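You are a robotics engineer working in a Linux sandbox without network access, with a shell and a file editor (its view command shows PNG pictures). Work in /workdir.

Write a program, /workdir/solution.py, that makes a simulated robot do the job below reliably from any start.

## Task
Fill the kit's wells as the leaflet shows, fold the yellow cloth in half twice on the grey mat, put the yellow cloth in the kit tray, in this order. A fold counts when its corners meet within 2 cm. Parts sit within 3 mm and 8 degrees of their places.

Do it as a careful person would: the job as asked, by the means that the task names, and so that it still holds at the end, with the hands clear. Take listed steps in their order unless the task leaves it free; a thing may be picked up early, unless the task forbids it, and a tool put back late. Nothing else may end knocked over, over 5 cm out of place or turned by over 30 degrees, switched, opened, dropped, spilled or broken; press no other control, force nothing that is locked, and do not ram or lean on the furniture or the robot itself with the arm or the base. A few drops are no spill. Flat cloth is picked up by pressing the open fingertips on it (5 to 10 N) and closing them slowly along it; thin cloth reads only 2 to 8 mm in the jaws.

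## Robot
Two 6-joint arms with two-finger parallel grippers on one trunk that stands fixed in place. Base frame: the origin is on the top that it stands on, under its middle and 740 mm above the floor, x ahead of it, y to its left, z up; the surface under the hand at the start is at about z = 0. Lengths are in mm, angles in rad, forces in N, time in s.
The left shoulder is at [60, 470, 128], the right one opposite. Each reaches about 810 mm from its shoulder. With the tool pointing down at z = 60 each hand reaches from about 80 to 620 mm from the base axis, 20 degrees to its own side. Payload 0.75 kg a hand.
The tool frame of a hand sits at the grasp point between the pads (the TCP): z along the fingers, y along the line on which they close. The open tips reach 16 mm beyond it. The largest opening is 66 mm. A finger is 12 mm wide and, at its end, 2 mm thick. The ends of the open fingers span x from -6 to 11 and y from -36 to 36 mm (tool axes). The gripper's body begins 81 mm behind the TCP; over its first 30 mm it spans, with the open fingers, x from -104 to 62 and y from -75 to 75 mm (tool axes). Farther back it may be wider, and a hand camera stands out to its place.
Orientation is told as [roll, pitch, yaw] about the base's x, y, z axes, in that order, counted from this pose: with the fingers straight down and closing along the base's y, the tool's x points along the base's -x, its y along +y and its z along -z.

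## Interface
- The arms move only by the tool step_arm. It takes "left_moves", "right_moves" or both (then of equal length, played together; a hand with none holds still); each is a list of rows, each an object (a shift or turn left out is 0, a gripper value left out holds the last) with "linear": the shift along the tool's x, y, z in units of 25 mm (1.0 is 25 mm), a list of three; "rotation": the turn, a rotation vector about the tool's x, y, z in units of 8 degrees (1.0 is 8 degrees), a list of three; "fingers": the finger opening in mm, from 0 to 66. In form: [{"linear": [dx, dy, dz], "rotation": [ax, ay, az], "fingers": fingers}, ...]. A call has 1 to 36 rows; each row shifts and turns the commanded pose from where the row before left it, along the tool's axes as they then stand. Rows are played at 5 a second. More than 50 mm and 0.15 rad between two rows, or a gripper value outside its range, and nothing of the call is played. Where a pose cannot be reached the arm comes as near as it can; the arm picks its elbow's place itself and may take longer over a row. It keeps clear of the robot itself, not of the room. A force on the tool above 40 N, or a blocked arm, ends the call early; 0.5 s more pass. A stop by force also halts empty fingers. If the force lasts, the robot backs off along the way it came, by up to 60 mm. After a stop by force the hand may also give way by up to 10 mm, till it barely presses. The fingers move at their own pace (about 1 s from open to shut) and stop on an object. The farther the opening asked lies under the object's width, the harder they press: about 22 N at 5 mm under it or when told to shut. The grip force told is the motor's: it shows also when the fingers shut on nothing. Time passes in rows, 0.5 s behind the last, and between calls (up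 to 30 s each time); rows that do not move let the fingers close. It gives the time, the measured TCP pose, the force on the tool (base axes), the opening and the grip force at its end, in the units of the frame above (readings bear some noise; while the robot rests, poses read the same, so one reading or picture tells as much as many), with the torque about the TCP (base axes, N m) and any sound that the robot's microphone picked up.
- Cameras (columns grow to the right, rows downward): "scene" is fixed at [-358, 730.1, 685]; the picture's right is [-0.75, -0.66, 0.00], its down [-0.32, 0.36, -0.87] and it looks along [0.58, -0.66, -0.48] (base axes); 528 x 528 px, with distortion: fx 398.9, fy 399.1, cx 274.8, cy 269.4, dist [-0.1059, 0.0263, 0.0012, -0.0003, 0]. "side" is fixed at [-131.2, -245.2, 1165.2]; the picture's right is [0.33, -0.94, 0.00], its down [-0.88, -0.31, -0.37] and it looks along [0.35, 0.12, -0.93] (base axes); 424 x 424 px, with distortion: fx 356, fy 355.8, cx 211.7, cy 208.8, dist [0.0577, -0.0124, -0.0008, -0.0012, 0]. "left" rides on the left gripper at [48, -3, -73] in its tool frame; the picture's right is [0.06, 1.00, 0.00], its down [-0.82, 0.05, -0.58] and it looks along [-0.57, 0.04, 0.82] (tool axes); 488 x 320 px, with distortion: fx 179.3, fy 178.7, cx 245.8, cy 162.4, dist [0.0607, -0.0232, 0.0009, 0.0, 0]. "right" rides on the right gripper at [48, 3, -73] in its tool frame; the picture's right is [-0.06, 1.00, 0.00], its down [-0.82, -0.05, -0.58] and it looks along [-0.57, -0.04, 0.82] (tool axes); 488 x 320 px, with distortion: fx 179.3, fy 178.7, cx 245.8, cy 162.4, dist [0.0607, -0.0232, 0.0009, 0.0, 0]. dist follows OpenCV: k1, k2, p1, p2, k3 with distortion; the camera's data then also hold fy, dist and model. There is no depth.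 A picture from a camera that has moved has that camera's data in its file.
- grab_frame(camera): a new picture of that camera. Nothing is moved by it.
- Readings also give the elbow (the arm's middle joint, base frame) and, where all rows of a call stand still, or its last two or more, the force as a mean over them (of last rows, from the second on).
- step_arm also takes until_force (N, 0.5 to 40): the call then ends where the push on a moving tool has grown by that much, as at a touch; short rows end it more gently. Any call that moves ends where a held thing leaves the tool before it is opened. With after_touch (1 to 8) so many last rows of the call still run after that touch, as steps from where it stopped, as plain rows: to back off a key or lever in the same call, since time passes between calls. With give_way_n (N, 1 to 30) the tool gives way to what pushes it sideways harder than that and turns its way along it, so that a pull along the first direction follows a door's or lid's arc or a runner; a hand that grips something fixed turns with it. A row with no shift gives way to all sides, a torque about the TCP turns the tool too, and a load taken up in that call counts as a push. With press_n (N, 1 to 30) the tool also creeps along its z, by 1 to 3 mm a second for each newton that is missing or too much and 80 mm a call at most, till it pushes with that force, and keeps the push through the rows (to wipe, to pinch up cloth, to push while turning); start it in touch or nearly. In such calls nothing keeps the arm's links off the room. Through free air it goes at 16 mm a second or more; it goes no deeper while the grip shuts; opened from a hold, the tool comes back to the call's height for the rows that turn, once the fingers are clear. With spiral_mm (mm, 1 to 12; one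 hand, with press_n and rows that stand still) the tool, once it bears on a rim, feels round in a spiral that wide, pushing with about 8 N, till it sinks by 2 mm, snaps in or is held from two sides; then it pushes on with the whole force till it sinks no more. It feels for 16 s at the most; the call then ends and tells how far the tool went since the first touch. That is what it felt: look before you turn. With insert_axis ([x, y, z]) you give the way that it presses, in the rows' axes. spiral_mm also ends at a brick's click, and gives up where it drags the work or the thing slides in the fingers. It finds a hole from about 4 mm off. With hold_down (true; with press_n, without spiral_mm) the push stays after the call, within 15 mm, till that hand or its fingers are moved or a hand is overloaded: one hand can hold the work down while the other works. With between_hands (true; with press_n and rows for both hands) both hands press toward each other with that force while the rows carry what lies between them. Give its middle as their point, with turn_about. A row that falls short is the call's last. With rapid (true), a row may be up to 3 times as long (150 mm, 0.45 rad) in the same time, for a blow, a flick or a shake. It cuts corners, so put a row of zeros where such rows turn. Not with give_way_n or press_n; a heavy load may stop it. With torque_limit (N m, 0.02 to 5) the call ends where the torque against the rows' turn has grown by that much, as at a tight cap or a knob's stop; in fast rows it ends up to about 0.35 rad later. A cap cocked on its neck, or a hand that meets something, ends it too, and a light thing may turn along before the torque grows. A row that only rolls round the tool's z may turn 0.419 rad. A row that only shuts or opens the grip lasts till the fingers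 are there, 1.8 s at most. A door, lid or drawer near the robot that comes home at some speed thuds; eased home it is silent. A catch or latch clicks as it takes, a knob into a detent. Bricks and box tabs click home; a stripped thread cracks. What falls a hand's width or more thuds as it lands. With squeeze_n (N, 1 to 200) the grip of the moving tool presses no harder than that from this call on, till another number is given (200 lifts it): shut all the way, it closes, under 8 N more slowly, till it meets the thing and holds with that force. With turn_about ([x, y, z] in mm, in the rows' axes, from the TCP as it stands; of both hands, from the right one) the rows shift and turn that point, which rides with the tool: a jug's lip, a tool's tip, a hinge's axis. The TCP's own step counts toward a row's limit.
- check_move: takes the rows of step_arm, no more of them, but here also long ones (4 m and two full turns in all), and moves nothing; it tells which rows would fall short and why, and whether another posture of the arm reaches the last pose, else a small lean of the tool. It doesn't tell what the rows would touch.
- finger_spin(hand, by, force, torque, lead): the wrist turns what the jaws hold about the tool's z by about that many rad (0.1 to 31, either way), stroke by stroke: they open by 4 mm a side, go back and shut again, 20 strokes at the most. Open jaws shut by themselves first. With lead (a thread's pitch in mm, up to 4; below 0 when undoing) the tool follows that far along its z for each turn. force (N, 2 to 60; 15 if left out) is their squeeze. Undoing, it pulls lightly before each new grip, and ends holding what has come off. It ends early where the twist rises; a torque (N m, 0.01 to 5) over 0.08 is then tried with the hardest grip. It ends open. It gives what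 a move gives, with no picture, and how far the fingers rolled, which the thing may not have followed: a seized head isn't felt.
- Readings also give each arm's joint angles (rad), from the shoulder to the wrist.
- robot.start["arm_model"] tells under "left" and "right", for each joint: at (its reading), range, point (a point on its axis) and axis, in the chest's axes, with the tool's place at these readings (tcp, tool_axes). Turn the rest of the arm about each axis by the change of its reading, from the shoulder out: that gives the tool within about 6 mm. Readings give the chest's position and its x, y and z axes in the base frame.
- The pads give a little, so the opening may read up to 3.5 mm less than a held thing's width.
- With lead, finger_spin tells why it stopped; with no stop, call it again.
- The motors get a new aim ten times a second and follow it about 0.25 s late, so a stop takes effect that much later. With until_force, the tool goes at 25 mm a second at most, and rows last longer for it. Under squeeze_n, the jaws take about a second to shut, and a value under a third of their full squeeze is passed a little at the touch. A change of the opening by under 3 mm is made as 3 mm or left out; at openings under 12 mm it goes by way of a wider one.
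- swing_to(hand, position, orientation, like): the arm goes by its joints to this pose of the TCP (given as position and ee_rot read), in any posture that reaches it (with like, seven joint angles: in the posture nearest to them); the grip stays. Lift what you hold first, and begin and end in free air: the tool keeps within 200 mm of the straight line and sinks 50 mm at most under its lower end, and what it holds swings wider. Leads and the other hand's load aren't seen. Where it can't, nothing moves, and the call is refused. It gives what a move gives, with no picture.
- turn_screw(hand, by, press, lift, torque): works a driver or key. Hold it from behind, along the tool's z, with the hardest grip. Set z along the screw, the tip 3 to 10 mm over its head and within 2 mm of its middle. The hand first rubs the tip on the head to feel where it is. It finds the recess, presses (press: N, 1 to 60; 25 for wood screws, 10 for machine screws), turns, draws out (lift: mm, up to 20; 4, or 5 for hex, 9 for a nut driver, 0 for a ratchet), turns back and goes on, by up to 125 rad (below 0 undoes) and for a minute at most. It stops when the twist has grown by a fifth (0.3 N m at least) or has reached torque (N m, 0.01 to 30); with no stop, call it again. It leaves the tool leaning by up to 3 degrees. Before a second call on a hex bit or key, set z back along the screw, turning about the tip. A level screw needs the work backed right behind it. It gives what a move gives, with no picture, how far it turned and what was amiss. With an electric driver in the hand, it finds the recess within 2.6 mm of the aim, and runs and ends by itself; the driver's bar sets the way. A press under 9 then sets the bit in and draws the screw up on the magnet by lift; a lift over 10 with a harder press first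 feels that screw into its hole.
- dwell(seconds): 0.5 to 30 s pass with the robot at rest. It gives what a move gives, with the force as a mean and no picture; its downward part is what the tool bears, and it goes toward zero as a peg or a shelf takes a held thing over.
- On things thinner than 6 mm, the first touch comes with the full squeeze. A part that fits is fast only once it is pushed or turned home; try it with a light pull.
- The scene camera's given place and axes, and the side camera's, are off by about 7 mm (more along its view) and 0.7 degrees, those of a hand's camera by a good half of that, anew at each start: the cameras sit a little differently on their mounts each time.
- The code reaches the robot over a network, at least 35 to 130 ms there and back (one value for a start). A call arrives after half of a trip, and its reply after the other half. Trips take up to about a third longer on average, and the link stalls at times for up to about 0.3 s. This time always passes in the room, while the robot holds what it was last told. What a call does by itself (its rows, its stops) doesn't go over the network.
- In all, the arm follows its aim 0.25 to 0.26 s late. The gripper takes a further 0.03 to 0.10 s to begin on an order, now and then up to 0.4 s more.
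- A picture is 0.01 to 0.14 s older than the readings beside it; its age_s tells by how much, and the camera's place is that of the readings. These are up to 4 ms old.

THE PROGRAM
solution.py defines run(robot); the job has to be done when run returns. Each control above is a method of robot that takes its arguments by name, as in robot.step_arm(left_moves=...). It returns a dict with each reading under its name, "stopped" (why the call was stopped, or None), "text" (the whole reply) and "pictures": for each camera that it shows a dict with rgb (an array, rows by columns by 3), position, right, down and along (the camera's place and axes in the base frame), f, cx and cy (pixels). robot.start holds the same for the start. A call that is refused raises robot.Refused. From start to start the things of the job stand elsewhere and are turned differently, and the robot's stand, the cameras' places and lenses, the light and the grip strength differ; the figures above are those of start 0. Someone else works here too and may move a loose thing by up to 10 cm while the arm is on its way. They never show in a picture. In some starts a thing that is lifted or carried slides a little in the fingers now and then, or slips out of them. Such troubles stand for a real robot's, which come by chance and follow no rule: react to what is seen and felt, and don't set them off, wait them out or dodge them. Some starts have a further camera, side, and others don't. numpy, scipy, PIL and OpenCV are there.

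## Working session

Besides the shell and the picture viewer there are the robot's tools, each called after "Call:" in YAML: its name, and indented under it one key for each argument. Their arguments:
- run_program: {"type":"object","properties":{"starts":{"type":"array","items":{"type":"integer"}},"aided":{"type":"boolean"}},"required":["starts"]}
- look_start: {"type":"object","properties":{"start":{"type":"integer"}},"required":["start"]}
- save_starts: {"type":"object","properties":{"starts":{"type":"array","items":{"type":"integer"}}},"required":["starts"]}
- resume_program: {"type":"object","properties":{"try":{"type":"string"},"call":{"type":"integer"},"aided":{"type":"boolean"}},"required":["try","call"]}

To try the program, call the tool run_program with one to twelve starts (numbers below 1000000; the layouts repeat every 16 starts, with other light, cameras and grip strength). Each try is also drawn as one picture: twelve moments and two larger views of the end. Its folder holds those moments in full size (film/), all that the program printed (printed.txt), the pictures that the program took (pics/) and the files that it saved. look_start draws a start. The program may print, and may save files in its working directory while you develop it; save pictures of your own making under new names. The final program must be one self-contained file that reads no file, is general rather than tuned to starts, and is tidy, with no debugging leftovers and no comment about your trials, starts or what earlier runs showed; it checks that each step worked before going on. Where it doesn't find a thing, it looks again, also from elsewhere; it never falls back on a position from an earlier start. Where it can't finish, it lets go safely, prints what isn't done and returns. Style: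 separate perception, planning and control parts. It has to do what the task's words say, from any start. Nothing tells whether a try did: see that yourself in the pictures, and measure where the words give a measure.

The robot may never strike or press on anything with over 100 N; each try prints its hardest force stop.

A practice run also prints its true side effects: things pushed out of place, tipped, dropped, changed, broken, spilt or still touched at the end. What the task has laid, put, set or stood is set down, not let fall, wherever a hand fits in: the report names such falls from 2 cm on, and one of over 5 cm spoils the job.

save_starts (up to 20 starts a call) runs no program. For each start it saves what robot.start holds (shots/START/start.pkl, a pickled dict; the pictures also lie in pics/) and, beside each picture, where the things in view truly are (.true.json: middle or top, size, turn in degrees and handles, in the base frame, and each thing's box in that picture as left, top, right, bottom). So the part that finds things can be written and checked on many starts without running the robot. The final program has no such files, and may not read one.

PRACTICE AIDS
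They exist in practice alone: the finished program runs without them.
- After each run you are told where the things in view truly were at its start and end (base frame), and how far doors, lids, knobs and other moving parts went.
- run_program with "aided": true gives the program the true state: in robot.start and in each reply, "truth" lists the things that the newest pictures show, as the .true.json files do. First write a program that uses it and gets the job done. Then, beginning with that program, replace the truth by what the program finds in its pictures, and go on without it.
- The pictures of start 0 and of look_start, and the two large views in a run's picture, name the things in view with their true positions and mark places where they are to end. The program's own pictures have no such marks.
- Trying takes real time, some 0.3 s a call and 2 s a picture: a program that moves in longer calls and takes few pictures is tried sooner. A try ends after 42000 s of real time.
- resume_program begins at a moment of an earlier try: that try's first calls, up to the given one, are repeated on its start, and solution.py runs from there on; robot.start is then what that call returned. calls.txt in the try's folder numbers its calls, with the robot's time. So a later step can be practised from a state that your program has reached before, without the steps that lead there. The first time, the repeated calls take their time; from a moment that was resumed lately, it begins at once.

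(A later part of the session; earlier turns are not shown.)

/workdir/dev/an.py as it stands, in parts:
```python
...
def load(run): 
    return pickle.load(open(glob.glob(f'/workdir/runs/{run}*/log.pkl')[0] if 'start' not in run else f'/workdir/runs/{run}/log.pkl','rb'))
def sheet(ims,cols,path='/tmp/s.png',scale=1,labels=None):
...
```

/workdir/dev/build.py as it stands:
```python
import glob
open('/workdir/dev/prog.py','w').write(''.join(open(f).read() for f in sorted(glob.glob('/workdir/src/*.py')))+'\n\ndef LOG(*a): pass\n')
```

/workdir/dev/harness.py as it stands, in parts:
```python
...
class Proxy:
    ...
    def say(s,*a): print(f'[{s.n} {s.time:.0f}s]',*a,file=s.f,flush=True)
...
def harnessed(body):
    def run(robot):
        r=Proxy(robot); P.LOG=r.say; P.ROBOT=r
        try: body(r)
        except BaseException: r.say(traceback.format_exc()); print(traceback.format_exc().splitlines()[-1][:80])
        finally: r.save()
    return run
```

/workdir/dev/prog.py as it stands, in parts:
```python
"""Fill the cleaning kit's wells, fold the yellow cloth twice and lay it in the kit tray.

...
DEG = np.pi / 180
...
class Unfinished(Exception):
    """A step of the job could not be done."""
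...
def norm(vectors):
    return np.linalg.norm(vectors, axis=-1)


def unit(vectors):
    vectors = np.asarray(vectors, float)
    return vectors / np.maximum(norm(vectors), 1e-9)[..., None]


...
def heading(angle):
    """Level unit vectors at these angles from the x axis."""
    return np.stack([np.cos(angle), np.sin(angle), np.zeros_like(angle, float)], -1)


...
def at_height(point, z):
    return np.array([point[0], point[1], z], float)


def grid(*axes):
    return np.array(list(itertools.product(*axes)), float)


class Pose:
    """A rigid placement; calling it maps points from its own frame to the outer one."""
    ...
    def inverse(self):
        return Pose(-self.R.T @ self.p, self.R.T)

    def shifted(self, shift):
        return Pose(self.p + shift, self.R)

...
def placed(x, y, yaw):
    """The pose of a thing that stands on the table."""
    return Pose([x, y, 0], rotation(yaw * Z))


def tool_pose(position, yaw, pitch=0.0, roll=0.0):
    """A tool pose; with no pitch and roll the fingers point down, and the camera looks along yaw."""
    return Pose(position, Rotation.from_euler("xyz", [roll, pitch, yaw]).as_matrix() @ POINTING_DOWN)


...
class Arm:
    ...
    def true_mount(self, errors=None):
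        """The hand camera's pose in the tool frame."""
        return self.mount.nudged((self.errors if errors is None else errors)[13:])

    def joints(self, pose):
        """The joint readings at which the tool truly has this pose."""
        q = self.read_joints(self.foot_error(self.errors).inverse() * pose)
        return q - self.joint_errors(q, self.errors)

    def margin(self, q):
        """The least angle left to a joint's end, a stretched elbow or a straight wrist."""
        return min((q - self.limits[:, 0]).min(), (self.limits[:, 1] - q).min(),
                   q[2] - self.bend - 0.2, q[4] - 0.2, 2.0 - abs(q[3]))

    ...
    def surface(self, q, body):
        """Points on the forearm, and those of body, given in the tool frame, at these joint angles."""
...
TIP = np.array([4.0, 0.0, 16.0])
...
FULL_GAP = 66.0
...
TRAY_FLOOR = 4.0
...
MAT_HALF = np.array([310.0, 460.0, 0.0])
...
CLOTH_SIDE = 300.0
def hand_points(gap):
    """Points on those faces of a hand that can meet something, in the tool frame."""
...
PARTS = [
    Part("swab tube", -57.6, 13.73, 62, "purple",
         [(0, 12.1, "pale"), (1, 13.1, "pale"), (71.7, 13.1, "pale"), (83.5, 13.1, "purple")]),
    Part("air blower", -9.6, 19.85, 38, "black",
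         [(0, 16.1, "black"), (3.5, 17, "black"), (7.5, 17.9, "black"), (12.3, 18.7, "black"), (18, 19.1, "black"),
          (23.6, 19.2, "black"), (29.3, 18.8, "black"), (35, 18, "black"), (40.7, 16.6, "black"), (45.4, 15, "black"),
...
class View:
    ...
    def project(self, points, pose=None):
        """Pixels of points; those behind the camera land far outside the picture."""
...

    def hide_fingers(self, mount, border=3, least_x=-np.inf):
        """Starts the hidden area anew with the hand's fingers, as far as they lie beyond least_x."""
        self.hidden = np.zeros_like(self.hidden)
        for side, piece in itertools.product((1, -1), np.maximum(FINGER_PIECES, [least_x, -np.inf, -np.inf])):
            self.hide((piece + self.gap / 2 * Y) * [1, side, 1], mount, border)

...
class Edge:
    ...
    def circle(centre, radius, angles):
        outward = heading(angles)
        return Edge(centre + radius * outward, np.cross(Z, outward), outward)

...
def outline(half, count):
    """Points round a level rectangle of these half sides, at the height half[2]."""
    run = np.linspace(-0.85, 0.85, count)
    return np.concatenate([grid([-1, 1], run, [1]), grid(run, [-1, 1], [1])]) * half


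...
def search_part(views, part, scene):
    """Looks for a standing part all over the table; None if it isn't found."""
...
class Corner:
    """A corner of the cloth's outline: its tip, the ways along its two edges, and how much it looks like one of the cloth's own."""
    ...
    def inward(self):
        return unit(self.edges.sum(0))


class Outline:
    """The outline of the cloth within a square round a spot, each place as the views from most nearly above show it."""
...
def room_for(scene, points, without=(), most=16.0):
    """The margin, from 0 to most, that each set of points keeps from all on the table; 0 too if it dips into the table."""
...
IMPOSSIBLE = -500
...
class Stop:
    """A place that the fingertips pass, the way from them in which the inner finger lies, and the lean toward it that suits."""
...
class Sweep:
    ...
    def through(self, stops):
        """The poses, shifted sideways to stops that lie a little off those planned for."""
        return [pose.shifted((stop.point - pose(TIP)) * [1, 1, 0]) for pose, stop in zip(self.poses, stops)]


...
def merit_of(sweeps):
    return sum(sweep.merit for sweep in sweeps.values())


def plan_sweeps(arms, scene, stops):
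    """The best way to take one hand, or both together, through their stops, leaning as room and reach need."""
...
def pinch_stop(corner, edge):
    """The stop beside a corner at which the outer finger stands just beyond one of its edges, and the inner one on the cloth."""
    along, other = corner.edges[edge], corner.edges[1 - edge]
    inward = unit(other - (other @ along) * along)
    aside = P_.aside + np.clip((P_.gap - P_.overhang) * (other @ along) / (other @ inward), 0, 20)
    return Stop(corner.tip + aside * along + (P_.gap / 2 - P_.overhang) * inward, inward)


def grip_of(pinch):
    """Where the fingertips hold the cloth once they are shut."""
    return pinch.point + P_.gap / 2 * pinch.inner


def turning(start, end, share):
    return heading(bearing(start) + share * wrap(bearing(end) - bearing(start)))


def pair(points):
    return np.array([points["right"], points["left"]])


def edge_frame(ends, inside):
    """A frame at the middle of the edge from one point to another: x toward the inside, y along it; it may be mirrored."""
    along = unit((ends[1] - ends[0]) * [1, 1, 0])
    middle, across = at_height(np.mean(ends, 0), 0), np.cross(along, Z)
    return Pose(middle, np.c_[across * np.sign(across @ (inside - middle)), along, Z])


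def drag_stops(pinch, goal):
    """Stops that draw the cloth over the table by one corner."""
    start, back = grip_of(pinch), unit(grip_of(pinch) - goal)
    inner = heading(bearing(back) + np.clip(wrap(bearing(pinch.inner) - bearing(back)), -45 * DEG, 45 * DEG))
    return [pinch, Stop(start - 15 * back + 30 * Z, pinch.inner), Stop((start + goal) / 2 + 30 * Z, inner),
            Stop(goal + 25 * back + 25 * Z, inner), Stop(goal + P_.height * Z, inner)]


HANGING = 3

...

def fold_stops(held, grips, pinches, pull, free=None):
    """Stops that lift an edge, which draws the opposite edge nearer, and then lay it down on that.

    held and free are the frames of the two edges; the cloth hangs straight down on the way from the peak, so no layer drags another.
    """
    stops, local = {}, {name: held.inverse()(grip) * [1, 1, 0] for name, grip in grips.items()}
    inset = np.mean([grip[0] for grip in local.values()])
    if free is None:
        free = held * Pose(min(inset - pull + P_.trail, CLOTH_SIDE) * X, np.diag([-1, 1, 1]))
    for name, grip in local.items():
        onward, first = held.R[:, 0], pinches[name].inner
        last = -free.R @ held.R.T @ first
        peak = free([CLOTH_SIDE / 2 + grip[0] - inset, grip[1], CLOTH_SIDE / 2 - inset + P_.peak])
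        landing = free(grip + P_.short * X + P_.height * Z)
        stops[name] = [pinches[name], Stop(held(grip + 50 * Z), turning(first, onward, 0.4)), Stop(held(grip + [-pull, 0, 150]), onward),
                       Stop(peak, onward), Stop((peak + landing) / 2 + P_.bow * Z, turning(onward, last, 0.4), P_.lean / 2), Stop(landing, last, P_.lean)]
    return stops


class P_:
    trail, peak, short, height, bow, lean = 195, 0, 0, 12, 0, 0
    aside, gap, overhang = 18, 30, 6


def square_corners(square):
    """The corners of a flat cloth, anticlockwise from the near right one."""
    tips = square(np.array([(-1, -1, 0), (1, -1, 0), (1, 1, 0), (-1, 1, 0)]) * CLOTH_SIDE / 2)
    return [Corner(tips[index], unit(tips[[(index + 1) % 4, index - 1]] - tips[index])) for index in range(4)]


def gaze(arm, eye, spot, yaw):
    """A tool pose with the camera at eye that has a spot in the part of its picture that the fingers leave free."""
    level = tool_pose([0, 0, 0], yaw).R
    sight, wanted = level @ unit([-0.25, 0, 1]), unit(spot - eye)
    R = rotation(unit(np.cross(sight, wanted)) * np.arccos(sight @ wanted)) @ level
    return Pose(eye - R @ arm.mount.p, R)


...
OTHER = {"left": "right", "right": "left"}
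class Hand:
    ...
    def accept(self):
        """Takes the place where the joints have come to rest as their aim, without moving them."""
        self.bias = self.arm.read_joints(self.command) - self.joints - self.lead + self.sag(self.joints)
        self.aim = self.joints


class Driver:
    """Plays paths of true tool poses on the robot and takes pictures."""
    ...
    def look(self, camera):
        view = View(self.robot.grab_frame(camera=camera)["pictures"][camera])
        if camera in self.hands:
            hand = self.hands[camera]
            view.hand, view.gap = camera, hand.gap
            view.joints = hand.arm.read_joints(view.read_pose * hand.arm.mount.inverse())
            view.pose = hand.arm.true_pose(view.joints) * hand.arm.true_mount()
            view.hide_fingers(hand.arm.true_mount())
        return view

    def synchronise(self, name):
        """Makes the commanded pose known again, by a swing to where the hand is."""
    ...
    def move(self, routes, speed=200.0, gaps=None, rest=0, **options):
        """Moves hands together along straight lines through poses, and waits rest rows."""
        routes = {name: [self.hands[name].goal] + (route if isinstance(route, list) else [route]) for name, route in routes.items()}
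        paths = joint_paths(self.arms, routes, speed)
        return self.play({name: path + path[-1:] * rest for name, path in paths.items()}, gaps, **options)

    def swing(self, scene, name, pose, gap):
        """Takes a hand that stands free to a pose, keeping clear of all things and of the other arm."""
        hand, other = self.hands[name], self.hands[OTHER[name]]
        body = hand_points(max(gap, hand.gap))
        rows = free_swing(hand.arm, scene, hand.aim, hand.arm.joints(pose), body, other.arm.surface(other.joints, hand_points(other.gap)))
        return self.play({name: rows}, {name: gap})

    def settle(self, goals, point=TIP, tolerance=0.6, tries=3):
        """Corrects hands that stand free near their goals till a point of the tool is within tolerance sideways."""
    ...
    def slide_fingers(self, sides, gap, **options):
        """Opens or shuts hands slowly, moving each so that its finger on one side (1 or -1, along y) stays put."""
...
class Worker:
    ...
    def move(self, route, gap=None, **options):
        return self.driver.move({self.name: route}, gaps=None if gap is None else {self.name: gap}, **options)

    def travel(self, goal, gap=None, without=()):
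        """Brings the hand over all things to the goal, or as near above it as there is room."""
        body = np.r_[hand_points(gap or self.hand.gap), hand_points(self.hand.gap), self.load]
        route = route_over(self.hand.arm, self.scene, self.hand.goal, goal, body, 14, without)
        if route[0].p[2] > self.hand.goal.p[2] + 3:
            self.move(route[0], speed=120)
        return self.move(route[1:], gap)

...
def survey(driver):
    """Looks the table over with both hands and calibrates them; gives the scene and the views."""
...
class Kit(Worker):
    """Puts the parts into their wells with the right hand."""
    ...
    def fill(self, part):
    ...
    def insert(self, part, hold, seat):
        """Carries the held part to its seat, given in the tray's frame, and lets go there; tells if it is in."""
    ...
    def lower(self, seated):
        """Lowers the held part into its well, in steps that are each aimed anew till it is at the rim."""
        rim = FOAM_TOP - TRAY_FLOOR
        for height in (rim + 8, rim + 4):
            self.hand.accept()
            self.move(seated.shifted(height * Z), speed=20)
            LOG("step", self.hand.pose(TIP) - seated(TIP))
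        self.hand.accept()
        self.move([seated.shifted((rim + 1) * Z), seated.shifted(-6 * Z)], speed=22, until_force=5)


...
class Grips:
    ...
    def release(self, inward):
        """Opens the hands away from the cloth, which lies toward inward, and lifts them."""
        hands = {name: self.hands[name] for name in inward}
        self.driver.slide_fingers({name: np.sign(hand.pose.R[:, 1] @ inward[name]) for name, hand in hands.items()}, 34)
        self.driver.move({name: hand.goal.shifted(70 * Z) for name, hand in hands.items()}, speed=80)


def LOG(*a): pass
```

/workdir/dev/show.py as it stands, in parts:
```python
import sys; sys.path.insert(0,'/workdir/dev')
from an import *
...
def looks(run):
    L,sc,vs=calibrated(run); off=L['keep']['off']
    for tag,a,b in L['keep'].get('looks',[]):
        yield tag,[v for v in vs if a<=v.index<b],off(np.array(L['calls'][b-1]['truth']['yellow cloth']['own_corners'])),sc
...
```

```bash
cd /workdir && python3 - <<'E'
p='/workdir/src/55_cloth_plans.py'; s=open(p).read()
a=s.index("HANGING = 3"); b=s.index("def fold_stops")
s=s[:a]+'''def edges_between(held):
    """For each hand, which edge of its corner leads to the other hand's corner."""
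    clockwise = np.linalg.det(held.R) > 0
    return {"right": int(clockwise), "left": int(not clockwise)}


HANGING = 3


def spread_stops(held, corners, edges, square, width):
    """Stops that lift the cloth by the ends of an edge till it hangs, and lay it out with that edge at the square's far side."""
    stops, (onward, across, _), turned = {}, square.R.T, np.linalg.det(held.R)
    apart = min(norm(corners["left"].tip - corners["right"].tip) - 2 * P_.aside, width)
    for name, side in (("right", -1), ("left", 1)):
        pinch, body = pinch_stop(corners[name], edges[name]), turned * onward
        last = body if edges[name] == edges_between(held)[name] else turned * side * across
        halfway = (held.p + square(-100 * X)) / 2 + side * apart / 2 * turning(held.R[:, 1], across, 0.5)
        stops[name] = [pinch, Stop(grip_of(pinch) + 70 * Z, turning(pinch.inner, held.R[:, 0], 0.5)),
                       Stop(halfway + 230 * Z, turning(held.R[:, 0], body, 0.5))]
        stops[name] += [Stop(square([x, side * width / 2, z]), turning(body, last, share))
                        for x, z, share in ((-150, 340, 0), (-140, 285, 0), (-15, 140, 0.4), (95, 30, 1), (126, P_.height, 1))]
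    return stops


def spread_options(outline):
    """Pairs of corners that may be the ends of one of the cloth's edges, the likeliest first, with how likely."""
    corners, options = outline.corners(), []
    for first, second in itertools.permutations(corners, 2):
        arc, chord = (second.place - first.place) % len(outline.points), norm(second.tip - first.tip)
        if arc <= len(outline.points) / 2 and 130 < chord < 330:
            passed = max([c.merit for c in corners if 0 < (c.place - first.place) % len(outline.points) < arc], default=0)
            edge = np.exp(-((arc - CLOTH_SIDE) / 45) ** 2 - ((arc - chord) / 60) ** 2)
            options.append((first.merit + second.merit + edge - 0.5 * passed + 0.3 * min(chord / 260, 1) - 0.02 * max(chord - 305, 0), first, second))
    return sorted(options, key=lambda option: -option[0])


def plan_spread(arms, scene, outline, square):
    """The best pair of corners that the hands can spread the cloth by: (likelihood, edge frame, corners, edges, sweeps), or None."""
    best = (-np.inf,)
    for likely, *ends in spread_options(outline)[:6]:
        for right, left in itertools.permutations(ends):
            corners, held = {"right": right, "left": left}, edge_frame([right.tip, left.tip], outline.centre)
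            if likely <= best[0] or held.R[:, 1] @ square.R[:, 1] < -0.35:
                continue
            edges = {name: max((edge, 1 - edge), key=lambda e: 12 * (e == edge) + merit_of(plan_sweeps(arms, scene, {name: [pinch_stop(corners[name], e)]})))
                     for name, edge in edges_between(held).items()}
            sweeps = plan_sweeps(arms, scene, spread_stops(held, corners, edges, square, CLOTH_SIDE - 2 * P_.aside))
            if merit_of(sweeps) > IMPOSSIBLE:
                best = max(best, (likely + merit_of(sweeps) / 500, held, corners, edges, sweeps), key=lambda plan: plan[0])
    return best if len(best) > 1 else None


def plan_drag(arms, scene, outline, square):
    """The best way to draw the cloth out by one corner: (hand, corner, edge, goal, sweeps), or None."""
    goals = square(np.concatenate([reach * heading(np.arange(0, 360, 15) * DEG) for reach in (190, 245)]))
    goals = goals[(abs(scene.mat.inverse()(goals)) < MAT_HALF + [15, 15, 1]).all(1)]
    options = []
    for corner, goal in itertools.product(outline.corners(), goals):
        way, length = unit(goal - corner.tip), norm(goal - corner.tip)
        trail = np.linspace(corner.tip, goal, 12)[:, None] + np.linspace(80, 15, 12)[:, None, None] * np.array([[-1], [0], [1]]) * np.cross(Z, way)
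        if length > 90 and room_for(scene, trail.reshape(-1, 3) + 15 * Z) > 0:
            drawn_out = min(((goal - outline.points) @ way).max(), 430) / 430
            options.append((corner.merit + 0.6 * way @ unit(corner.tip - outline.centre) - 0.6 * way @ corner.inward + 2 * drawn_out, corner, goal))
    for _, corner, goal in sorted(options, key=lambda option: -option[0])[:25]:
        plans = [(name, corner, edge, goal, plan_sweeps(arms, scene, {name: drag_stops(pinch_stop(corner, edge), goal)}))
                 for name in arms for edge in (0, 1)]
        best = max(plans, key=lambda plan: merit_of(plan[-1]))
        if merit_of(best[-1]) > IMPOSSIBLE:
            return best
    return None


'''+s[b:]
s=s.replace('''class P_:''','''def tray_stops(held, grips, pinches, tray):
    """Stops that lift the folded cloth by an edge, and lay it in the tray's bay away from the side that it comes from."""
    laid = tray * Pose([P_.bay_x, P_.bay_y, TRAY_FLOOR], [[0, np.sign(held.R[:, 1] @ tray.R[:, 0]), 0], [1, 0, 0], [0, 0, 1]])
    stops = {}
    for name, grip in grips.items():
        grip, inner = held.inverse()(grip) * [1, 1, 0], laid.R[:, 0]
        above = laid(grip + [105, 0, 250])
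        stops[name] = [pinches[name], Stop(held(grip + 70 * Z), held.R[:, 0]), Stop(held(grip + 245 * Z), held.R[:, 0]),
                       Stop((held(grip + 255 * Z) + above) / 2, inner), Stop(above, inner)]
        stops[name] += [Stop(laid(grip + [x, 0, z]), inner) for x, z in ((115, 140), (60, 70), (15, 25), (0, P_.height))]
    return stops


class P_:
    bay_x, bay_y = -42, -55''')
s=s.replace('''def gaze(''','''def place_for_square(arms, scene):
    """Where on the mat the cloth can lie flat with room and reach for the hands at its corners."""
    def merit(square):
        corners = square_corners(square)
        pinches = [("right", 0, 0), ("right", 1, 0), ("left", 2, 1), ("left", 3, 1)]
        room = room_for(scene, square(outline(np.array([CLOTH_SIDE / 2, CLOTH_SIDE / 2, 5]), 20)), most=25)
        return room + sum(merit_of(plan_sweeps(arms, scene, {name: [pinch_stop(corners[index], edge)]})) for name, index, edge in pinches)

    squares = [placed(*place) for place in grid(np.arange(170, 261, 10), [160, 175, 190], np.array([0, -8]) * DEG)]
    return max(squares, key=lambda square: merit(square) + 0.03 * square.p[0] + 20 * square.yaw)


def cloth_lookouts(arm, spot, spread):
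    """Tool poses from which a hand's camera sees the table round a spot, strip by strip, from as nearly above as it can."""
    toward = np.sign(arm.shoulder[1])
    poses = []
    for x, y in np.array([(-0.45, 0.95), (0.45, 0.3), (-0.45, -0.3), (0.45, -0.95)]) * [spread, toward * spread]:
        target = at_height(spot, 0) + [x, y, 0]
        options = (gaze(arm, target + [0, toward * 70, height] + back * unit((arm.shoulder - target) * [1, 1, 0]), target, -toward * 90 * DEG)
                   for back in (0, 40, -40, 80, -80, 120, 170, 230, 300) for height in (330, 290))
        poses += itertools.islice((pose for pose in options if arm.margin(arm.joints(pose)) > 0.06), 1)
    return poses


def gaze(''')
open(p,'w').write(s)

p='/workdir/src/45_find_cloth.py'; s=open(p).read()
s+='''
    def corner_near(self, point, reach):
        return min((corner for corner in self.corners() if norm(corner.tip - point) < reach),
                   key=lambda corner: norm(corner.tip - point) - reach * corner.merit, default=None)

    def four_corners(self):
        """The corners that lie farthest out toward those of the least rectangle round the outline, anticlockwise."""
        turn = cv2.minAreaRect(self.points[:, :2].astype(np.float32))[2] * DEG
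        return [self.corner((self.points @ way).argmax()) for way in heading(turn + (np.arange(4) + 0.5) * np.pi / 2)]

    def sides(self):
        """The distances between the four corners, and how far the outline strays from the lines between them."""
        tips = np.array([corner.tip for corner in self.four_corners()])
        lines = np.roll(tips, -1, 0) - tips
        beyond = np.cross(self.points[:, None] - tips, unit(lines))[..., 2].max(1)
        return norm(lines), abs(beyond).max()
'''
open(p,'w').write(s)

p='/workdir/src/60_control.py'; s=open(p).read()
s=s.replace('''            view.hide_fingers(hand.arm.true_mount())
''','''            view.hide_fingers(hand.arm.true_mount())
            other = self.hands[OTHER[camera]]
            view.hide_small(other.arm.surface(other.joints, hand_points(other.gap)), 16)
''')
open(p,'w').write(s)
p='/workdir/src/30_views.py'; s=open(p).read()
s=s.replace('''    def hide_fingers(''','''    def hide_small(self, points, radius):
        """Marks balls of this radius round the points as hiding what lies behind them."""
        depths = self.pose.inverse()(points)[:, 2]
        for pixel, depth in zip(self.project(points[depths > 30]), depths[depths > 30]):
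            cv2.circle(self.hidden, tuple(np.clip(pixel, -999, 999).astype(int).tolist()), int(self.focal[0] * radius / depth) + 1, 1, -1)

    def hide_fingers(''')
open(p,'w').write(s)
E
cat > src/84_cloth.py <<'E'


# ======================================================================================
# The job: the cloth
# ======================================================================================

PARKS = {"left": tool_pose([300, 400, 230], -60 * DEG), "right": tool_pose([260, -330, 230], 45 * DEG)}


class Grips:
    """The hands as they pinch, carry and release the cloth."""

    def __init__(self, driver, scene):
        self.driver, self.scene, self.hands = driver, scene, driver.hands

    def park(self, name):
        if norm(self.hands[name].goal.p - PARKS[name].p) > 30:
            self.driver.swing(self.scene, name, PARKS[name], FULL_GAP)

    def approach(self, sweeps, corners):
        """Brings the hands above their corners; gives these as they show from there, or None if the cloth is gone."""
        if "right" not in sweeps:
            self.park("right")
        if "right" in sweeps and norm((self.hands["left"].goal.p - sweeps["right"].poses[0].p)[:2]) < 300:
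            self.park("left")
        for name in sorted(sweeps, reverse=True):
            self.driver.swing(self.scene, name, sweeps[name].poses[0].shifted(90 * Z), sweeps[name].gap)
        seen = {}
        for name, corner in corners.items():
            close = Outline([self.driver.look(name)], self.scene, corner.tip, 80, 1)
            seen[name] = close.corner_near(corner.tip, 22) or corner
            LOG("aim", name, seen[name].tip - corner.tip, round(corner.merit, 2), round(seen[name].merit, 2), seen[name].facts)
            if norm(close.points - seen[name].tip).min() > 15:
                return None
        return seen

    def take(self, sweeps, stops):
        """Pinches the cloth at the first stops; gives where the hands hold it, or None if one doesn't."""
        above = {name: sweep.through(stops[name])[0].shifted(25 * Z) for name, sweep in sweeps.items()}
        self.driver.move(above, speed=120)
        self.driver.settle(above, tolerance=2, tries=2)
        for name in sweeps:
            self.hands[name].accept()
        self.driver.move({name: pose.shifted(-19 * Z) for name, pose in above.items()}, speed=50)
        for name, sweep in sweeps.items():
            self.driver.pinch(name, sweep.side)
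        if self.hold(sweeps):
            return {name: self.hands[name].pose(TIP) for name in sweeps}
        LOG("MISSED")
        self.release({name: own[0].inner for name, own in stops.items()})
        return None

    def hold(self, names):
        return all(self.hands[name].gap > 0.7 for name in names)

    def carry(self, sweeps, stops, first, last=None, speed=110):
        """Takes the hands through some of their stops together, to the end even if the cloth slips from one."""
        routes = {name: sweep.through(stops[name])[first:last] for name, sweep in sweeps.items()}
        for _ in range(3):
            if not self.driver.move(routes, speed):
                return
            passed = min(np.argmin([norm(pose.p - self.hands[name].pose.p) for pose in route]) for name, route in routes.items())
            routes = {name: route[passed:] for name, route in routes.items()}

    def stretch(self, way, widest):
        """Draws the hands apart till the cloth between them is taut; gives how far apart they hold it."""
        def width():
            return (self.hands["left"].pose(TIP) - self.hands["right"].pose(TIP)) @ way

        for apart, options in ((width() + 8, {}), (widest, {"until_force": 5})):
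            shift = max(apart - width(), 0) / 2 * way
            stopped = self.driver.move({"left": self.hands["left"].goal.shifted(shift), "right": self.hands["right"].goal.shifted(-shift)}, 25, **options)
        LOG("stretch", round(width()), bool(stopped), self.hands["left"].force, self.hands["right"].force)
        return width() - 4

    def release(self, inward):
        """Opens the hands away from the cloth, which lies toward inward, and lifts them."""
        hands = {name: self.hands[name] for name in inward}
        self.driver.slide_fingers({name: P_.keep * np.sign(hand.pose.R[:, 1] @ inward[name]) for name, hand in hands.items()}, P_.opening)
        self.driver.move({name: hand.goal.shifted(70 * Z - P_.away * inward[name]) for name, hand in hands.items()}, speed=80)


class Cloth:
    """Spreads and folds the cloth, and lays it in the tray."""

    def __init__(self, driver, scene, views):
        self.driver, self.scene, self.arms = driver, scene, driver.arms
        self.grips = Grips(driver, scene)
        self.square = place_for_square(self.arms, scene)
        self.outline = Outline(views, scene, scene.mat.p, 500, 4)

    def look(self, spot, spread, name="left"):
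        """Finds the cloth's outline round a spot."""
        self.grips.park(OTHER[name])
        views = []
        for _ in range(3):
            for pose in cloth_lookouts(self.arms[name], spot, spread):
                self.driver.swing(self.scene, name, pose, FULL_GAP)
                views.append(self.driver.look(name))
            self.outline = Outline(views, self.scene, spot, 400, 2)
            if self.outline.sure.mean() > 0.97:
                break
            spot = self.outline.points[~self.outline.sure].mean(0)
        LOOKED(self, len(views))

    def is_flat(self):
        sides, stray = self.outline.sides()
        return sides.min() > 283 and sides.max() < 312 and stray < 14

    def flatten(self):
        spread = True
        for _ in range(P_.rounds):
            if self.is_flat():
                return True
            plan = plan_spread(self.arms, self.scene, self.outline, self.square)
            LOG("options", [round(o[0], 2) for o in spread_options(self.outline)[:4]], plan and round(plan[0], 2))
            spread = plan and (not spread or self.outline.area > 0.4 * CLOTH_SIDE ** 2 and plan[0] > 1.0)
            if spread:
                self.spread(*plan[1:])
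            else:
                self.drag()
            self.look(self.square.p, 150)
        return self.is_flat()

    def drag(self):
        plan = plan_drag(self.arms, self.scene, self.outline, self.square)
        if plan is None:
            raise Unfinished("no hand can get at the cloth")
        name, corner, edge, goal, sweeps = plan
        LOG("DRAG", name, corner.tip, goal, WHICH(corner))
        corners = self.grips.approach(sweeps, {name: corner})
        if corners:
            stops = {name: drag_stops(pinch_stop(corners[name], edge), goal)}
            if self.grips.take(sweeps, stops):
                self.grips.carry(sweeps, stops, 1)
                self.grips.release({name: stops[name][-1].inner})

    def spread(self, held, corners, edges, sweeps):
        LOG("SPREAD", {n: (c.tip, WHICH(c), edges[n] == edges_between(held)[n], round(sweeps[n].merit)) for n, c in corners.items()}, round(np.linalg.det(held.R)))
        corners = self.grips.approach(sweeps, corners)
        grips = corners and self.grips.take(sweeps, spread_stops(held, corners, edges, self.square, 0))
        if grips:
            width = min(norm(grips["left"] - grips["right"]) - 12, 240)
            self.grips.carry(sweeps, spread_stops(held, corners, edges, self.square, width), 1, HANGING + 1, speed=150)
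            stops = spread_stops(held, corners, edges, self.square, self.grips.stretch(self.square.R[:, 1], 285))
            self.grips.carry(sweeps, stops, HANGING)
            self.grips.release({name: -np.linalg.det(held.R) * own[-1].inner for name, own in stops.items()})

    def edge_toward(self, way, first):
        """The corners of the flat cloth's edge that lies farthest toward a way; the right hand's is the one toward first."""
        corners = sorted(self.outline.four_corners(), key=lambda corner: -corner.tip @ way)[:2]
        return dict(zip(("right", "left"), sorted(corners, key=lambda corner: -corner.tip @ first)))

    def take_edge(self, corners, stops_for, tag):
        """Pinches an edge at both ends; gives its frame, the pinches, the grips and the sweeps, or None."""
        def pinches_at(corners, edges):
            return edge_frame(pair({name: corner.tip for name, corner in corners.items()}), self.outline.centre), {
                name: pinch_stop(corner, edges[name]) for name, corner in corners.items()}

        plans, own = [], edges_between(pinches_at(corners, {"right": 0, "left": 0})[0])
        for swapped in itertools.product((0, 1), repeat=2):
            edges = {name: own[name] ^ swap for name, swap in zip(own, swapped)}
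            held, pinches = pinches_at(corners, edges)
            sweeps = plan_sweeps(self.arms, self.scene, stops_for(held, {name: grip_of(pinch) for name, pinch in pinches.items()}, pinches))
            plans.append((merit_of(sweeps) - 100 * sum(swapped), edges, sweeps))
            if plans[-1][0] > IMPOSSIBLE:
                break
        merit, edges, sweeps = max(plans, key=lambda plan: plan[0])
        LOG(tag, [round(p[0]) for p in plans], {n: (c.tip, WHICH(c)) for n, c in corners.items()})
        corners = merit > IMPOSSIBLE and self.grips.approach(sweeps, corners)
        if not corners:
            return None
        held, pinches = pinches_at(corners, edges)
        grips = self.grips.take(sweeps, {name: [pinch] for name, pinch in pinches.items()})
        SNAP(tag + " pinch")
        return grips and (held, pinches, grips, sweeps)

    def fold(self, corners, pull, tag):
        taken = self.take_edge(corners, lambda *edge: fold_stops(*edge, pull), tag)
        if not taken:
            return False
        held, pinches, grips, sweeps = taken
        stops = fold_stops(held, grips, pinches, pull)
        self.grips.carry(sweeps, stops, 1, 4)
        views, ends = [self.driver.look(name) for name in sweeps], {}
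        for name, corner in corners.items():
            guess = held(held.inverse()(corner.tip) + (stops[name][-1].point - grips[name]) @ held.R[:, 0] * X + 2 * (P_.gap - P_.overhang) * X)
            found = [Outline([view], self.scene, guess, 90, 1).corner_near(guess, 45) for view in views]
            best = max(filter(None, found), key=lambda corner: corner.merit, default=None)
            ends[name] = best.tip if best else guess
            LOG("free", name, [f and (f.tip - guess, round(f.merit, 2)) for f in found])
        free = edge_frame(pair(ends), held.p)
        SNAP(tag + " peak", free, ())
        stops = fold_stops(held, grips, pinches, pull, free)
        self.grips.carry(sweeps, stops, 3, speed=80)
        self.driver.settle({name: sweep.through(stops[name])[-1] for name, sweep in sweeps.items()}, tolerance=2.5, tries=1)
        SNAP(tag + " land", free)
        self.grips.release({name: -own[-1].inner for name, own in stops.items()})
        SNAP(tag + " free", free)
        self.look(free(75 * X), 90)
        return True

    def stow(self, corners):
        taken = self.take_edge(corners, lambda *edge: tray_stops(*edge, self.scene.tray), "stow")
        if not taken:
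            return False
        held, pinches, grips, sweeps = taken
        stops = tray_stops(held, grips, pinches, self.scene.tray)
        self.grips.carry(sweeps, stops, 1, 5)
        SNAP("stow above")
        self.grips.carry(sweeps, stops, 5, speed=80)
        SNAP("stow land")
        self.grips.release({name: own[-1].inner for name, own in stops.items()})
        self.look(self.scene.tray([-40, 20, 0]), 50, "right")
        return True
E
python3 - <<'E'
p='/workdir/src/55_cloth_plans.py'; s=open(p).read()
s=s.replace("    aside, gap, overhang = 18, 30, 6\n","    aside, gap, overhang = 18, 30, 6\n    keep, opening, away, rounds = 1, 30, 0, 6\n")
open(p,'w').write(s)
p='/workdir/dev/build.py'; s=open(p).read()
s=s.replace("def LOG(*a): pass\\n","def LOG(*a): pass\\nSNAP=LOOKED=WHICH=LOG\\n")
open(p,'w').write(s)
E
cat > dev/cl.py <<'E'
"""cloth experiment helpers"""
import os,re,pickle
from harness import *
from prog import *
START=int(re.search(r'start(\d+)',os.getcwd()).group(1)) if 'start' in os.getcwd() else 0
def ints(a): return np.round(a).astype(int).tolist()
def truth(r,d,tag=None):
    d.look('scene'); C=r.off(r.corners()); t=r.truth['yellow cloth']
    if tag: r.say(tag,ints(C),'sides',ints(norm(C-np.roll(C,1,0))),t['lies_open'],t['top_z'])
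    return C
def hooks(r,d):
    r.keep.update(looks=[],snaps=[]); r.stage='heap'
    def which(c):
        dist=norm((r.off(r.corners())-c.tip)[:,:2]); return f'c{dist.argmin()}@{dist.min():.0f} m{c.merit:.2f}'
    def looked(c,n):
        idx=[i for i,x in enumerate(r.calls) if x['name']=='grab_frame'][-n]; C=r.off(r.corners()); t=r.truth['yellow cloth']; s,st=c.outline.sides()
        r.keep['looks'].append((r.stage,idx,len(r.calls))); D=norm(C[:,None]-C)[np.triu_indices(4,1)]
        r.say('LOOK',r.stage,n,ints(C),ints(np.sort(D)),t['lies_open'],t['top_z'],'| seen',round(c.outline.area/900),ints(s),round(st))
    def snap(tag,frame=None,names=('left','right')):
        n0=len(r.calls)-2*(not names); [d.look(n) for n in names]; r.keep['snaps'].append((tag,n0,len(r.calls)))
        if frame: r.say(tag,ints(frame.inverse()(r.off(r.corners()))),[ints(frame.inverse()(h.pose(TIP))) for h in d.hands.values()],[h.gap for h in d.hands.values()])
    P.WHICH,P.LOOKED,P.SNAP=which,looked,snap
def parts_first(r):
    d=Driver(r); scene,views,miss=survey(d)
    tc=r.truth['kit tray']['centre']; r.off=scene.tray*placed(tc[0],tc[1],0).inverse()
    r.keep.update(arms=d.arms,scene=scene,off=r.off); say=P.LOG; P.LOG=lambda *a: r.say(*a) if a[0] in('again','SHORT') else None
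    for part in PARTS: scene.parts[part]=search_part(views,part,scene) or Pose(r.off(at_height(r.truth[part.name]['centre'],0)))
    d.move({'left':PARKS['left']})
    k=Kit(d,scene)
    for part in PARTS: k.fill(part)
    k.travel(PARKS['right'],66); P.LOG=say; hooks(r,d)
    return d,scene,views
def resumed(r,run):
    L=pickle.load(open(f'/workdir/runs/{run}/log.pkl','rb')); k=L['keep']
    class R: start=L['calls'][0]['reply']
    d=Driver(R()); d.robot=r
    for n,h in d.hands.items(): h.arm=d.arms[n]=k['arms'][n]
    d.take(r.dwell(seconds=.5))
    for n in d.hands: d.synchronise(n)
    r.off=k['off']; r.keep.update(arms=d.arms,scene=k['scene'],off=r.off); r.calls[0]=L['calls'][0]; hooks(r,d)
    return d,k['scene'],[d.look('left')]
def rest(r,c):
    r.stage='fold1'
    if not c.fold(c.edge_toward(X,-Y),0,'fold1'): return
    r.stage='fold2'
    if not c.fold(c.edge_toward(-Y,-X),90,'fold2'): return
    r.stage='stow'
    c.stow(c.edge_toward(-Y,-X))
E
cat > solution.py <<'E'
import sys; sys.path.insert(0,'/workdir/dev')
from cl import *
def body(r):
    d,scene,views=resumed(r,'013_start20'); c=Cloth(d,scene,views); r.say('square',c.square.p,c.square.yaw/DEG)
    c.look(c.square.p,150); r.stage='open'
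    ks=c.edge_toward(-X,-Y); held=edge_frame(pair({n:k.tip for n,k in ks.items()}),c.outline.centre)
    edges={n:max((e0,1-e0),key=lambda e:12*(e==e0)+merit_of(plan_sweeps(c.arms,scene,{n:[pinch_stop(ks[n],e)]}))) for n,e0 in edges_between(held).items()}
    c.spread(held,ks,edges,plan_sweeps(c.arms,scene,spread_stops(held,ks,edges,c.square,264))); c.look(c.square.p,150)
    rest(r,c)
run=harnessed(body)
E
python3 dev/build.py; cat > /tmp/a.py <<'E'
import sys,time; sys.path.insert(0,'/workdir/dev')
from show import *
for run in ('013_start20','013_start24','013_start18','013_start21'):
  L=load(run); k=L['keep']; arms,scene=k['arms'],k['scene']; t=time.time(); sq=place_for_square(arms,scene); print(run,scene.leaflet.p,sq.p,sq.yaw/DEG,round(time.time()-t,1),[p.p.astype(int).tolist() for p in cloth_lookouts(arms['left'],sq.p,150)])
  for tag,vs,C,sc in list(looks(run))[:4]:
    o=Outline(vs,sc,sq.p,400,2); t=time.time(); p=plan_spread(arms,scene,o,sq); t1=time.time()-t; q=plan_drag(arms,scene,o,sq)
    W=lambda c:f'c{norm((C-c.tip)[:,:2]).argmin()}@{norm((C-c.tip)[:,:2]).min():.0f}'
    print('  ',tag,round(o.area/900),[(round(x[0],1),W(x[1]),W(x[2])) for x in spread_options(o)[:3]],'->',p and (round(p[0],2),[W(c) for c in p[2].values()],round(merit_of(p[-1]))),'| drag',q and (q[0],W(q[1]),q[3]),round(t1,1),round(time.time()-t-t1,1))
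  S=[Corner(np.array(t,float),np.array(e,float)) for t,e in (((155,-10,0),(X,Y)),((300,-10,0),(Y,-X)))]
  held=edge_frame([S[0].tip,S[1].tip],np.array([220,70,0])); pin={n:pinch_stop(c,edges_between(held)[n]) for n,c in zip(('right','left'),S)}; g={n:grip_of(x) for n,x in pin.items()}
  for nm,st in (('tray',tray_stops(held,g,pin,scene.tray)),('fold2',fold_stops(held,g,pin,60))):
    for n,s in plan_sweeps(arms,scene,st).items(): print('  ',nm,n,round(s.merit),s.side,[(-100*p.R[:2,2]).astype(int).tolist() for p in s.poses])
E
python3 /tmp/a.py
```

```text
013_start20 [ 503.  -134.7    0. ] [220. 160.   0.] -8.0 3.8 [[155, 327, 255], [290, 229, 255], [155, 139, 255], [290, 42, 255]]
   heap 27 [(np.float64(2.2), 'c2@10', 'c3@2'), (np.float64(1.2), 'c0@35', 'c2@10'), (np.float64(1.1), 'c3@2', 'c0@35')] -> (np.float64(2.14), ['c2@10', 'c3@2'], -35) | drag ('left', 'c3@2', array([315.7, 385.5,   0. ])) 1.4 1.2
   first 30 [(np.float64(1.9), 'c2@83', 'c0@3'), (np.float64(1.6), 'c2@4', 'c0@3'), (np.float64(1.3), 'c3@24', 'c0@3')] -> (np.float64(1.5), ['c2@4', 'c0@3'], -41) | drag ('left', 'c0@3', array([254.1, 402.6,   0. ])) 2.8 1.3
   spread 72 [(np.float64(2.9), 'c0@2', 'c1@2'), (np.float64(1.7), 'c2@74', 'c3@11'), (np.float64(1.6), 'c3@11', 'c0@2')] -> (np.float64(2.82), ['c1@2', 'c0@2'], -54) | drag ('left', 'c1@2', array([ -5.5, 255.7,   0. ])) 2.0 1.0
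   spread 93 [(np.float64(2.9), 'c1@1', 'c2@5'), (np.float64(2.7), 'c0@4', 'c1@1'), (np.float64(2.6), 'c2@5', 'c3@9')] -> (np.float64(2.83), ['c2@5', 'c1@1'], -41) | drag ('left', 'c2@5', array([185.9, -82.6,   0. ])) 1.3 1.5
   tray right -40 -1 [[24, 0], [0, 0], [0, -25], [0, -25], [0, 0], [0, 0], [0, 0], [-79, 25], [-79, 25]]
   tray left -2070 1 [[0, 0], [0, 0], [-23, 25], [-21, 49], [0, 70], [0, 49], [0, 49], [0, 70], [0, 70]]
   fold2 right -21 -1 [[0, 0], [0, 0], [0, 0], [0, 0], [0, 0], [0, -25]]
   fold2 left -48 1 [[24, 0], [17, 70], [37, 49], [42, 25], [37, 49], [42, 25]]
013_start24 [473. -70.   0.] [260. 160.   0.] 0.0 3.4 [[195, 327, 255], [330, 229, 255], [195, 139, 255], [330, 40, 216]]
   heap 22 [(np.float64(1.8), 'c2@83', 'c3@4'), (np.float64(1.2), 'c0@30', 'c2@83'), (np.float64(1.1), 'c2@97', 'c3@4')] -> None | drag ('left', 'c3@4', array([323.4, 396.7,   0. ])) 5.3 1.1
   drag 70 [(np.float64(2.3), 'c3@12', 'c0@4'), (np.float64(2.1), 'c3@11', 'c0@4'), (np.float64(2.1), 'c0@4', 'c1@6')] -> None | drag ('left', 'c1@6', array([ 86.8, -13.2,   0. ])) 6.5 1.5
   first 69 [(np.float64(2.9), 'c1@1', 'c2@4'), (np.float64(2.1), 'c2@4', 'c3@9'), (np.float64(2.0), 'c2@4', 'c3@11')] -> None | drag ('left', 'c2@4', array([ 23.3, 223.4,   0. ])) 2.6 0.8
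   spread 69 [(np.float64(2.6), 'c1@2', 'c2@5'), (np.float64(2.1), 'c2@5', 'c3@12'), (np.float64(1.9), 'c2@5', 'c3@15')] -> None | drag ('left', 'c2@5', array([ 23.3, 223.4,   0. ])) 2.7 0.9
   tray right -40 -1 [[24, 0], [0, 0], [0, -25], [0, -25], [0, 0], [0, 0], [0, 0], [-79, 25], [-79, 25]]
   tray left -2073 1 [[-24, 0], [0, 0], [-23, 25], [-23, 25], [16, 70], [20, 50], [20, 50], [16, 70], [16, 70]]
   fold2 right -1028 -1 [[24, 0], [0, -25], [0, 0], [0, 0], [0, -25], [0, -25]]
   fold2 left -1059 1 [[-24, 0], [0, 49], [17, 70], [17, 70], [0, 70], [17, 70]]
013_start18 [497.  32.   0.] [220. 175.   0.] -8.0 2.7 [[155, 341, 255], [290, 244, 255], [155, 154, 255], [290, 56, 255]]
   heap 22 [(np.float64(1.8), 'c2@78', 'c3@3'), (np.float64(1.2), 'c0@30', 'c2@78'), (np.float64(1.1), 'c2@78', 'c3@103')] -> (np.float64(1.71), ['c2@78', 'c3@3'], -51) | drag ('left', 'c3@3', array([315.7, 400.5,   0. ])) 0.9 0.8
   drag 57 [(np.float64(1.9), 'c3@11', 'c0@16'), (np.float64(1.7), 'c2@80', 'c3@7'), (np.float64(1.6), 'c3@7', 'c0@16')] -> (np.float64(1.79), ['c0@16', 'c3@11'], -44) | drag ('left', 'c1@4', array([185.9, -67.6,   0. ])) 0.8 1.2
   first 64 [(np.float64(2.5), 'c1@3', 'c2@3'), (np.float64(2.1), 'c2@3', 'c3@10'), (np.float64(1.5), 'c3@10', 'c1@118')] -> (np.float64(2.37), ['c2@3', 'c1@3'], -51) | drag ('left', 'c1@3', array([315.7, 400.5,   0. ])) 1.0 0.7
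   spread 28 [(np.float64(1.6), 'c3@115', 'c2@5'), (np.float64(1.6), 'c3@115', 'c2@29'), (np.float64(1.5), 'c3@84', 'c3@115')] -> None | drag ('left', 'c1@26', array([ 31.4, 151.8,   0. ])) 4.3 1.0
   tray right -40 -1 [[24, 0], [0, 0], [0, -25], [0, -25], [0, 0], [0, 0], [0, 0], [-78, 26], [-78, 26]]
   tray left -2070 1 [[0, 0], [0, 0], [-23, 25], [-41, 26], [0, 70], [0, 49], [0, 49], [0, 70], [0, 70]]
   fold2 right -1022 -1 [[24, 0], [0, 0], [0, 0], [0, 0], [0, 0], [0, -25]]
   fold2 left -1053 1 [[0, 0], [17, 70], [37, 49], [42, 25], [17, 70], [0, 70]]
013_start21 [ 526.  -130.7    0. ] [240. 160.   0.] -8.0 3.3 [[175, 327, 255], [310, 229, 255], [175, 139, 255], [310, 42, 255]]
   heap 19 [(np.float64(1.8), 'c2@69', 'c3@4'), (np.float64(1.3), 'c0@13', 'c2@69'), (np.float64(1.3), 'c2@69', 'c3@44')] -> (np.float64(1.71), ['c2@69', 'c3@4'], -37) | drag ('left', 'c3@4', array([467.2, 251.8,   0. ])) 1.3 1.2
   drag 55 [(np.float64(2.4), 'c3@2', 'c0@2'), (np.float64(1.7), 'c2@93', 'c3@2'), (np.float64(1.6), 'c0@2', 'c1@5')] -> (np.float64(1.64), ['c2@93', 'c3@2'], -43) | drag ('left', 'c0@2', array([ -3.2, 130.1,   0. ])) 2.0 1.1
   first 55 [(np.float64(2.0), 'c3@13', 'c0@100'), (np.float64(1.9), 'c2@93', 'c3@13'), (np.float64(1.8), 'c3@10', 'c0@100')] -> (np.float64(1.92), ['c3@13', 'c0@100'], -24) | drag ('left', 'c1@2', array([210.1, 403.2,   0. ])) 1.2 0.9
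   spread 54 [(np.float64(2.2), 'c2@93', 'c3@9'), (np.float64(2.2), 'c3@9', 'c0@102'), (np.float64(1.8), 'c0@102', 'c1@3')] -> (np.float64(2.17), ['c3@9', 'c0@102'], -24) | drag ('left', 'c1@3', array([148.2, 387.2,   0. ])) 2.6 1.0
   tray right -40 -1 [[24, 0], [0, 0], [0, -25], [0, -25], [0, 0], [0, 0], [0, 0], [-79, 26], [-79, 26]]
   tray left -2071 1 [[0, 0], [0, 0], [-23, 25], [-20, 50], [0, 70], [0, 49], [0, 49], [0, 70], [0, 70]]
   fold2 right -8 -1 [[0, 0], [0, 0], [0, 0], [0, 0], [0, 0], [0, -25]]
   fold2 left -31 1 [[43, 0], [43, 0], [37, 49], [42, 25], [43, 0], [42, 25]]
```

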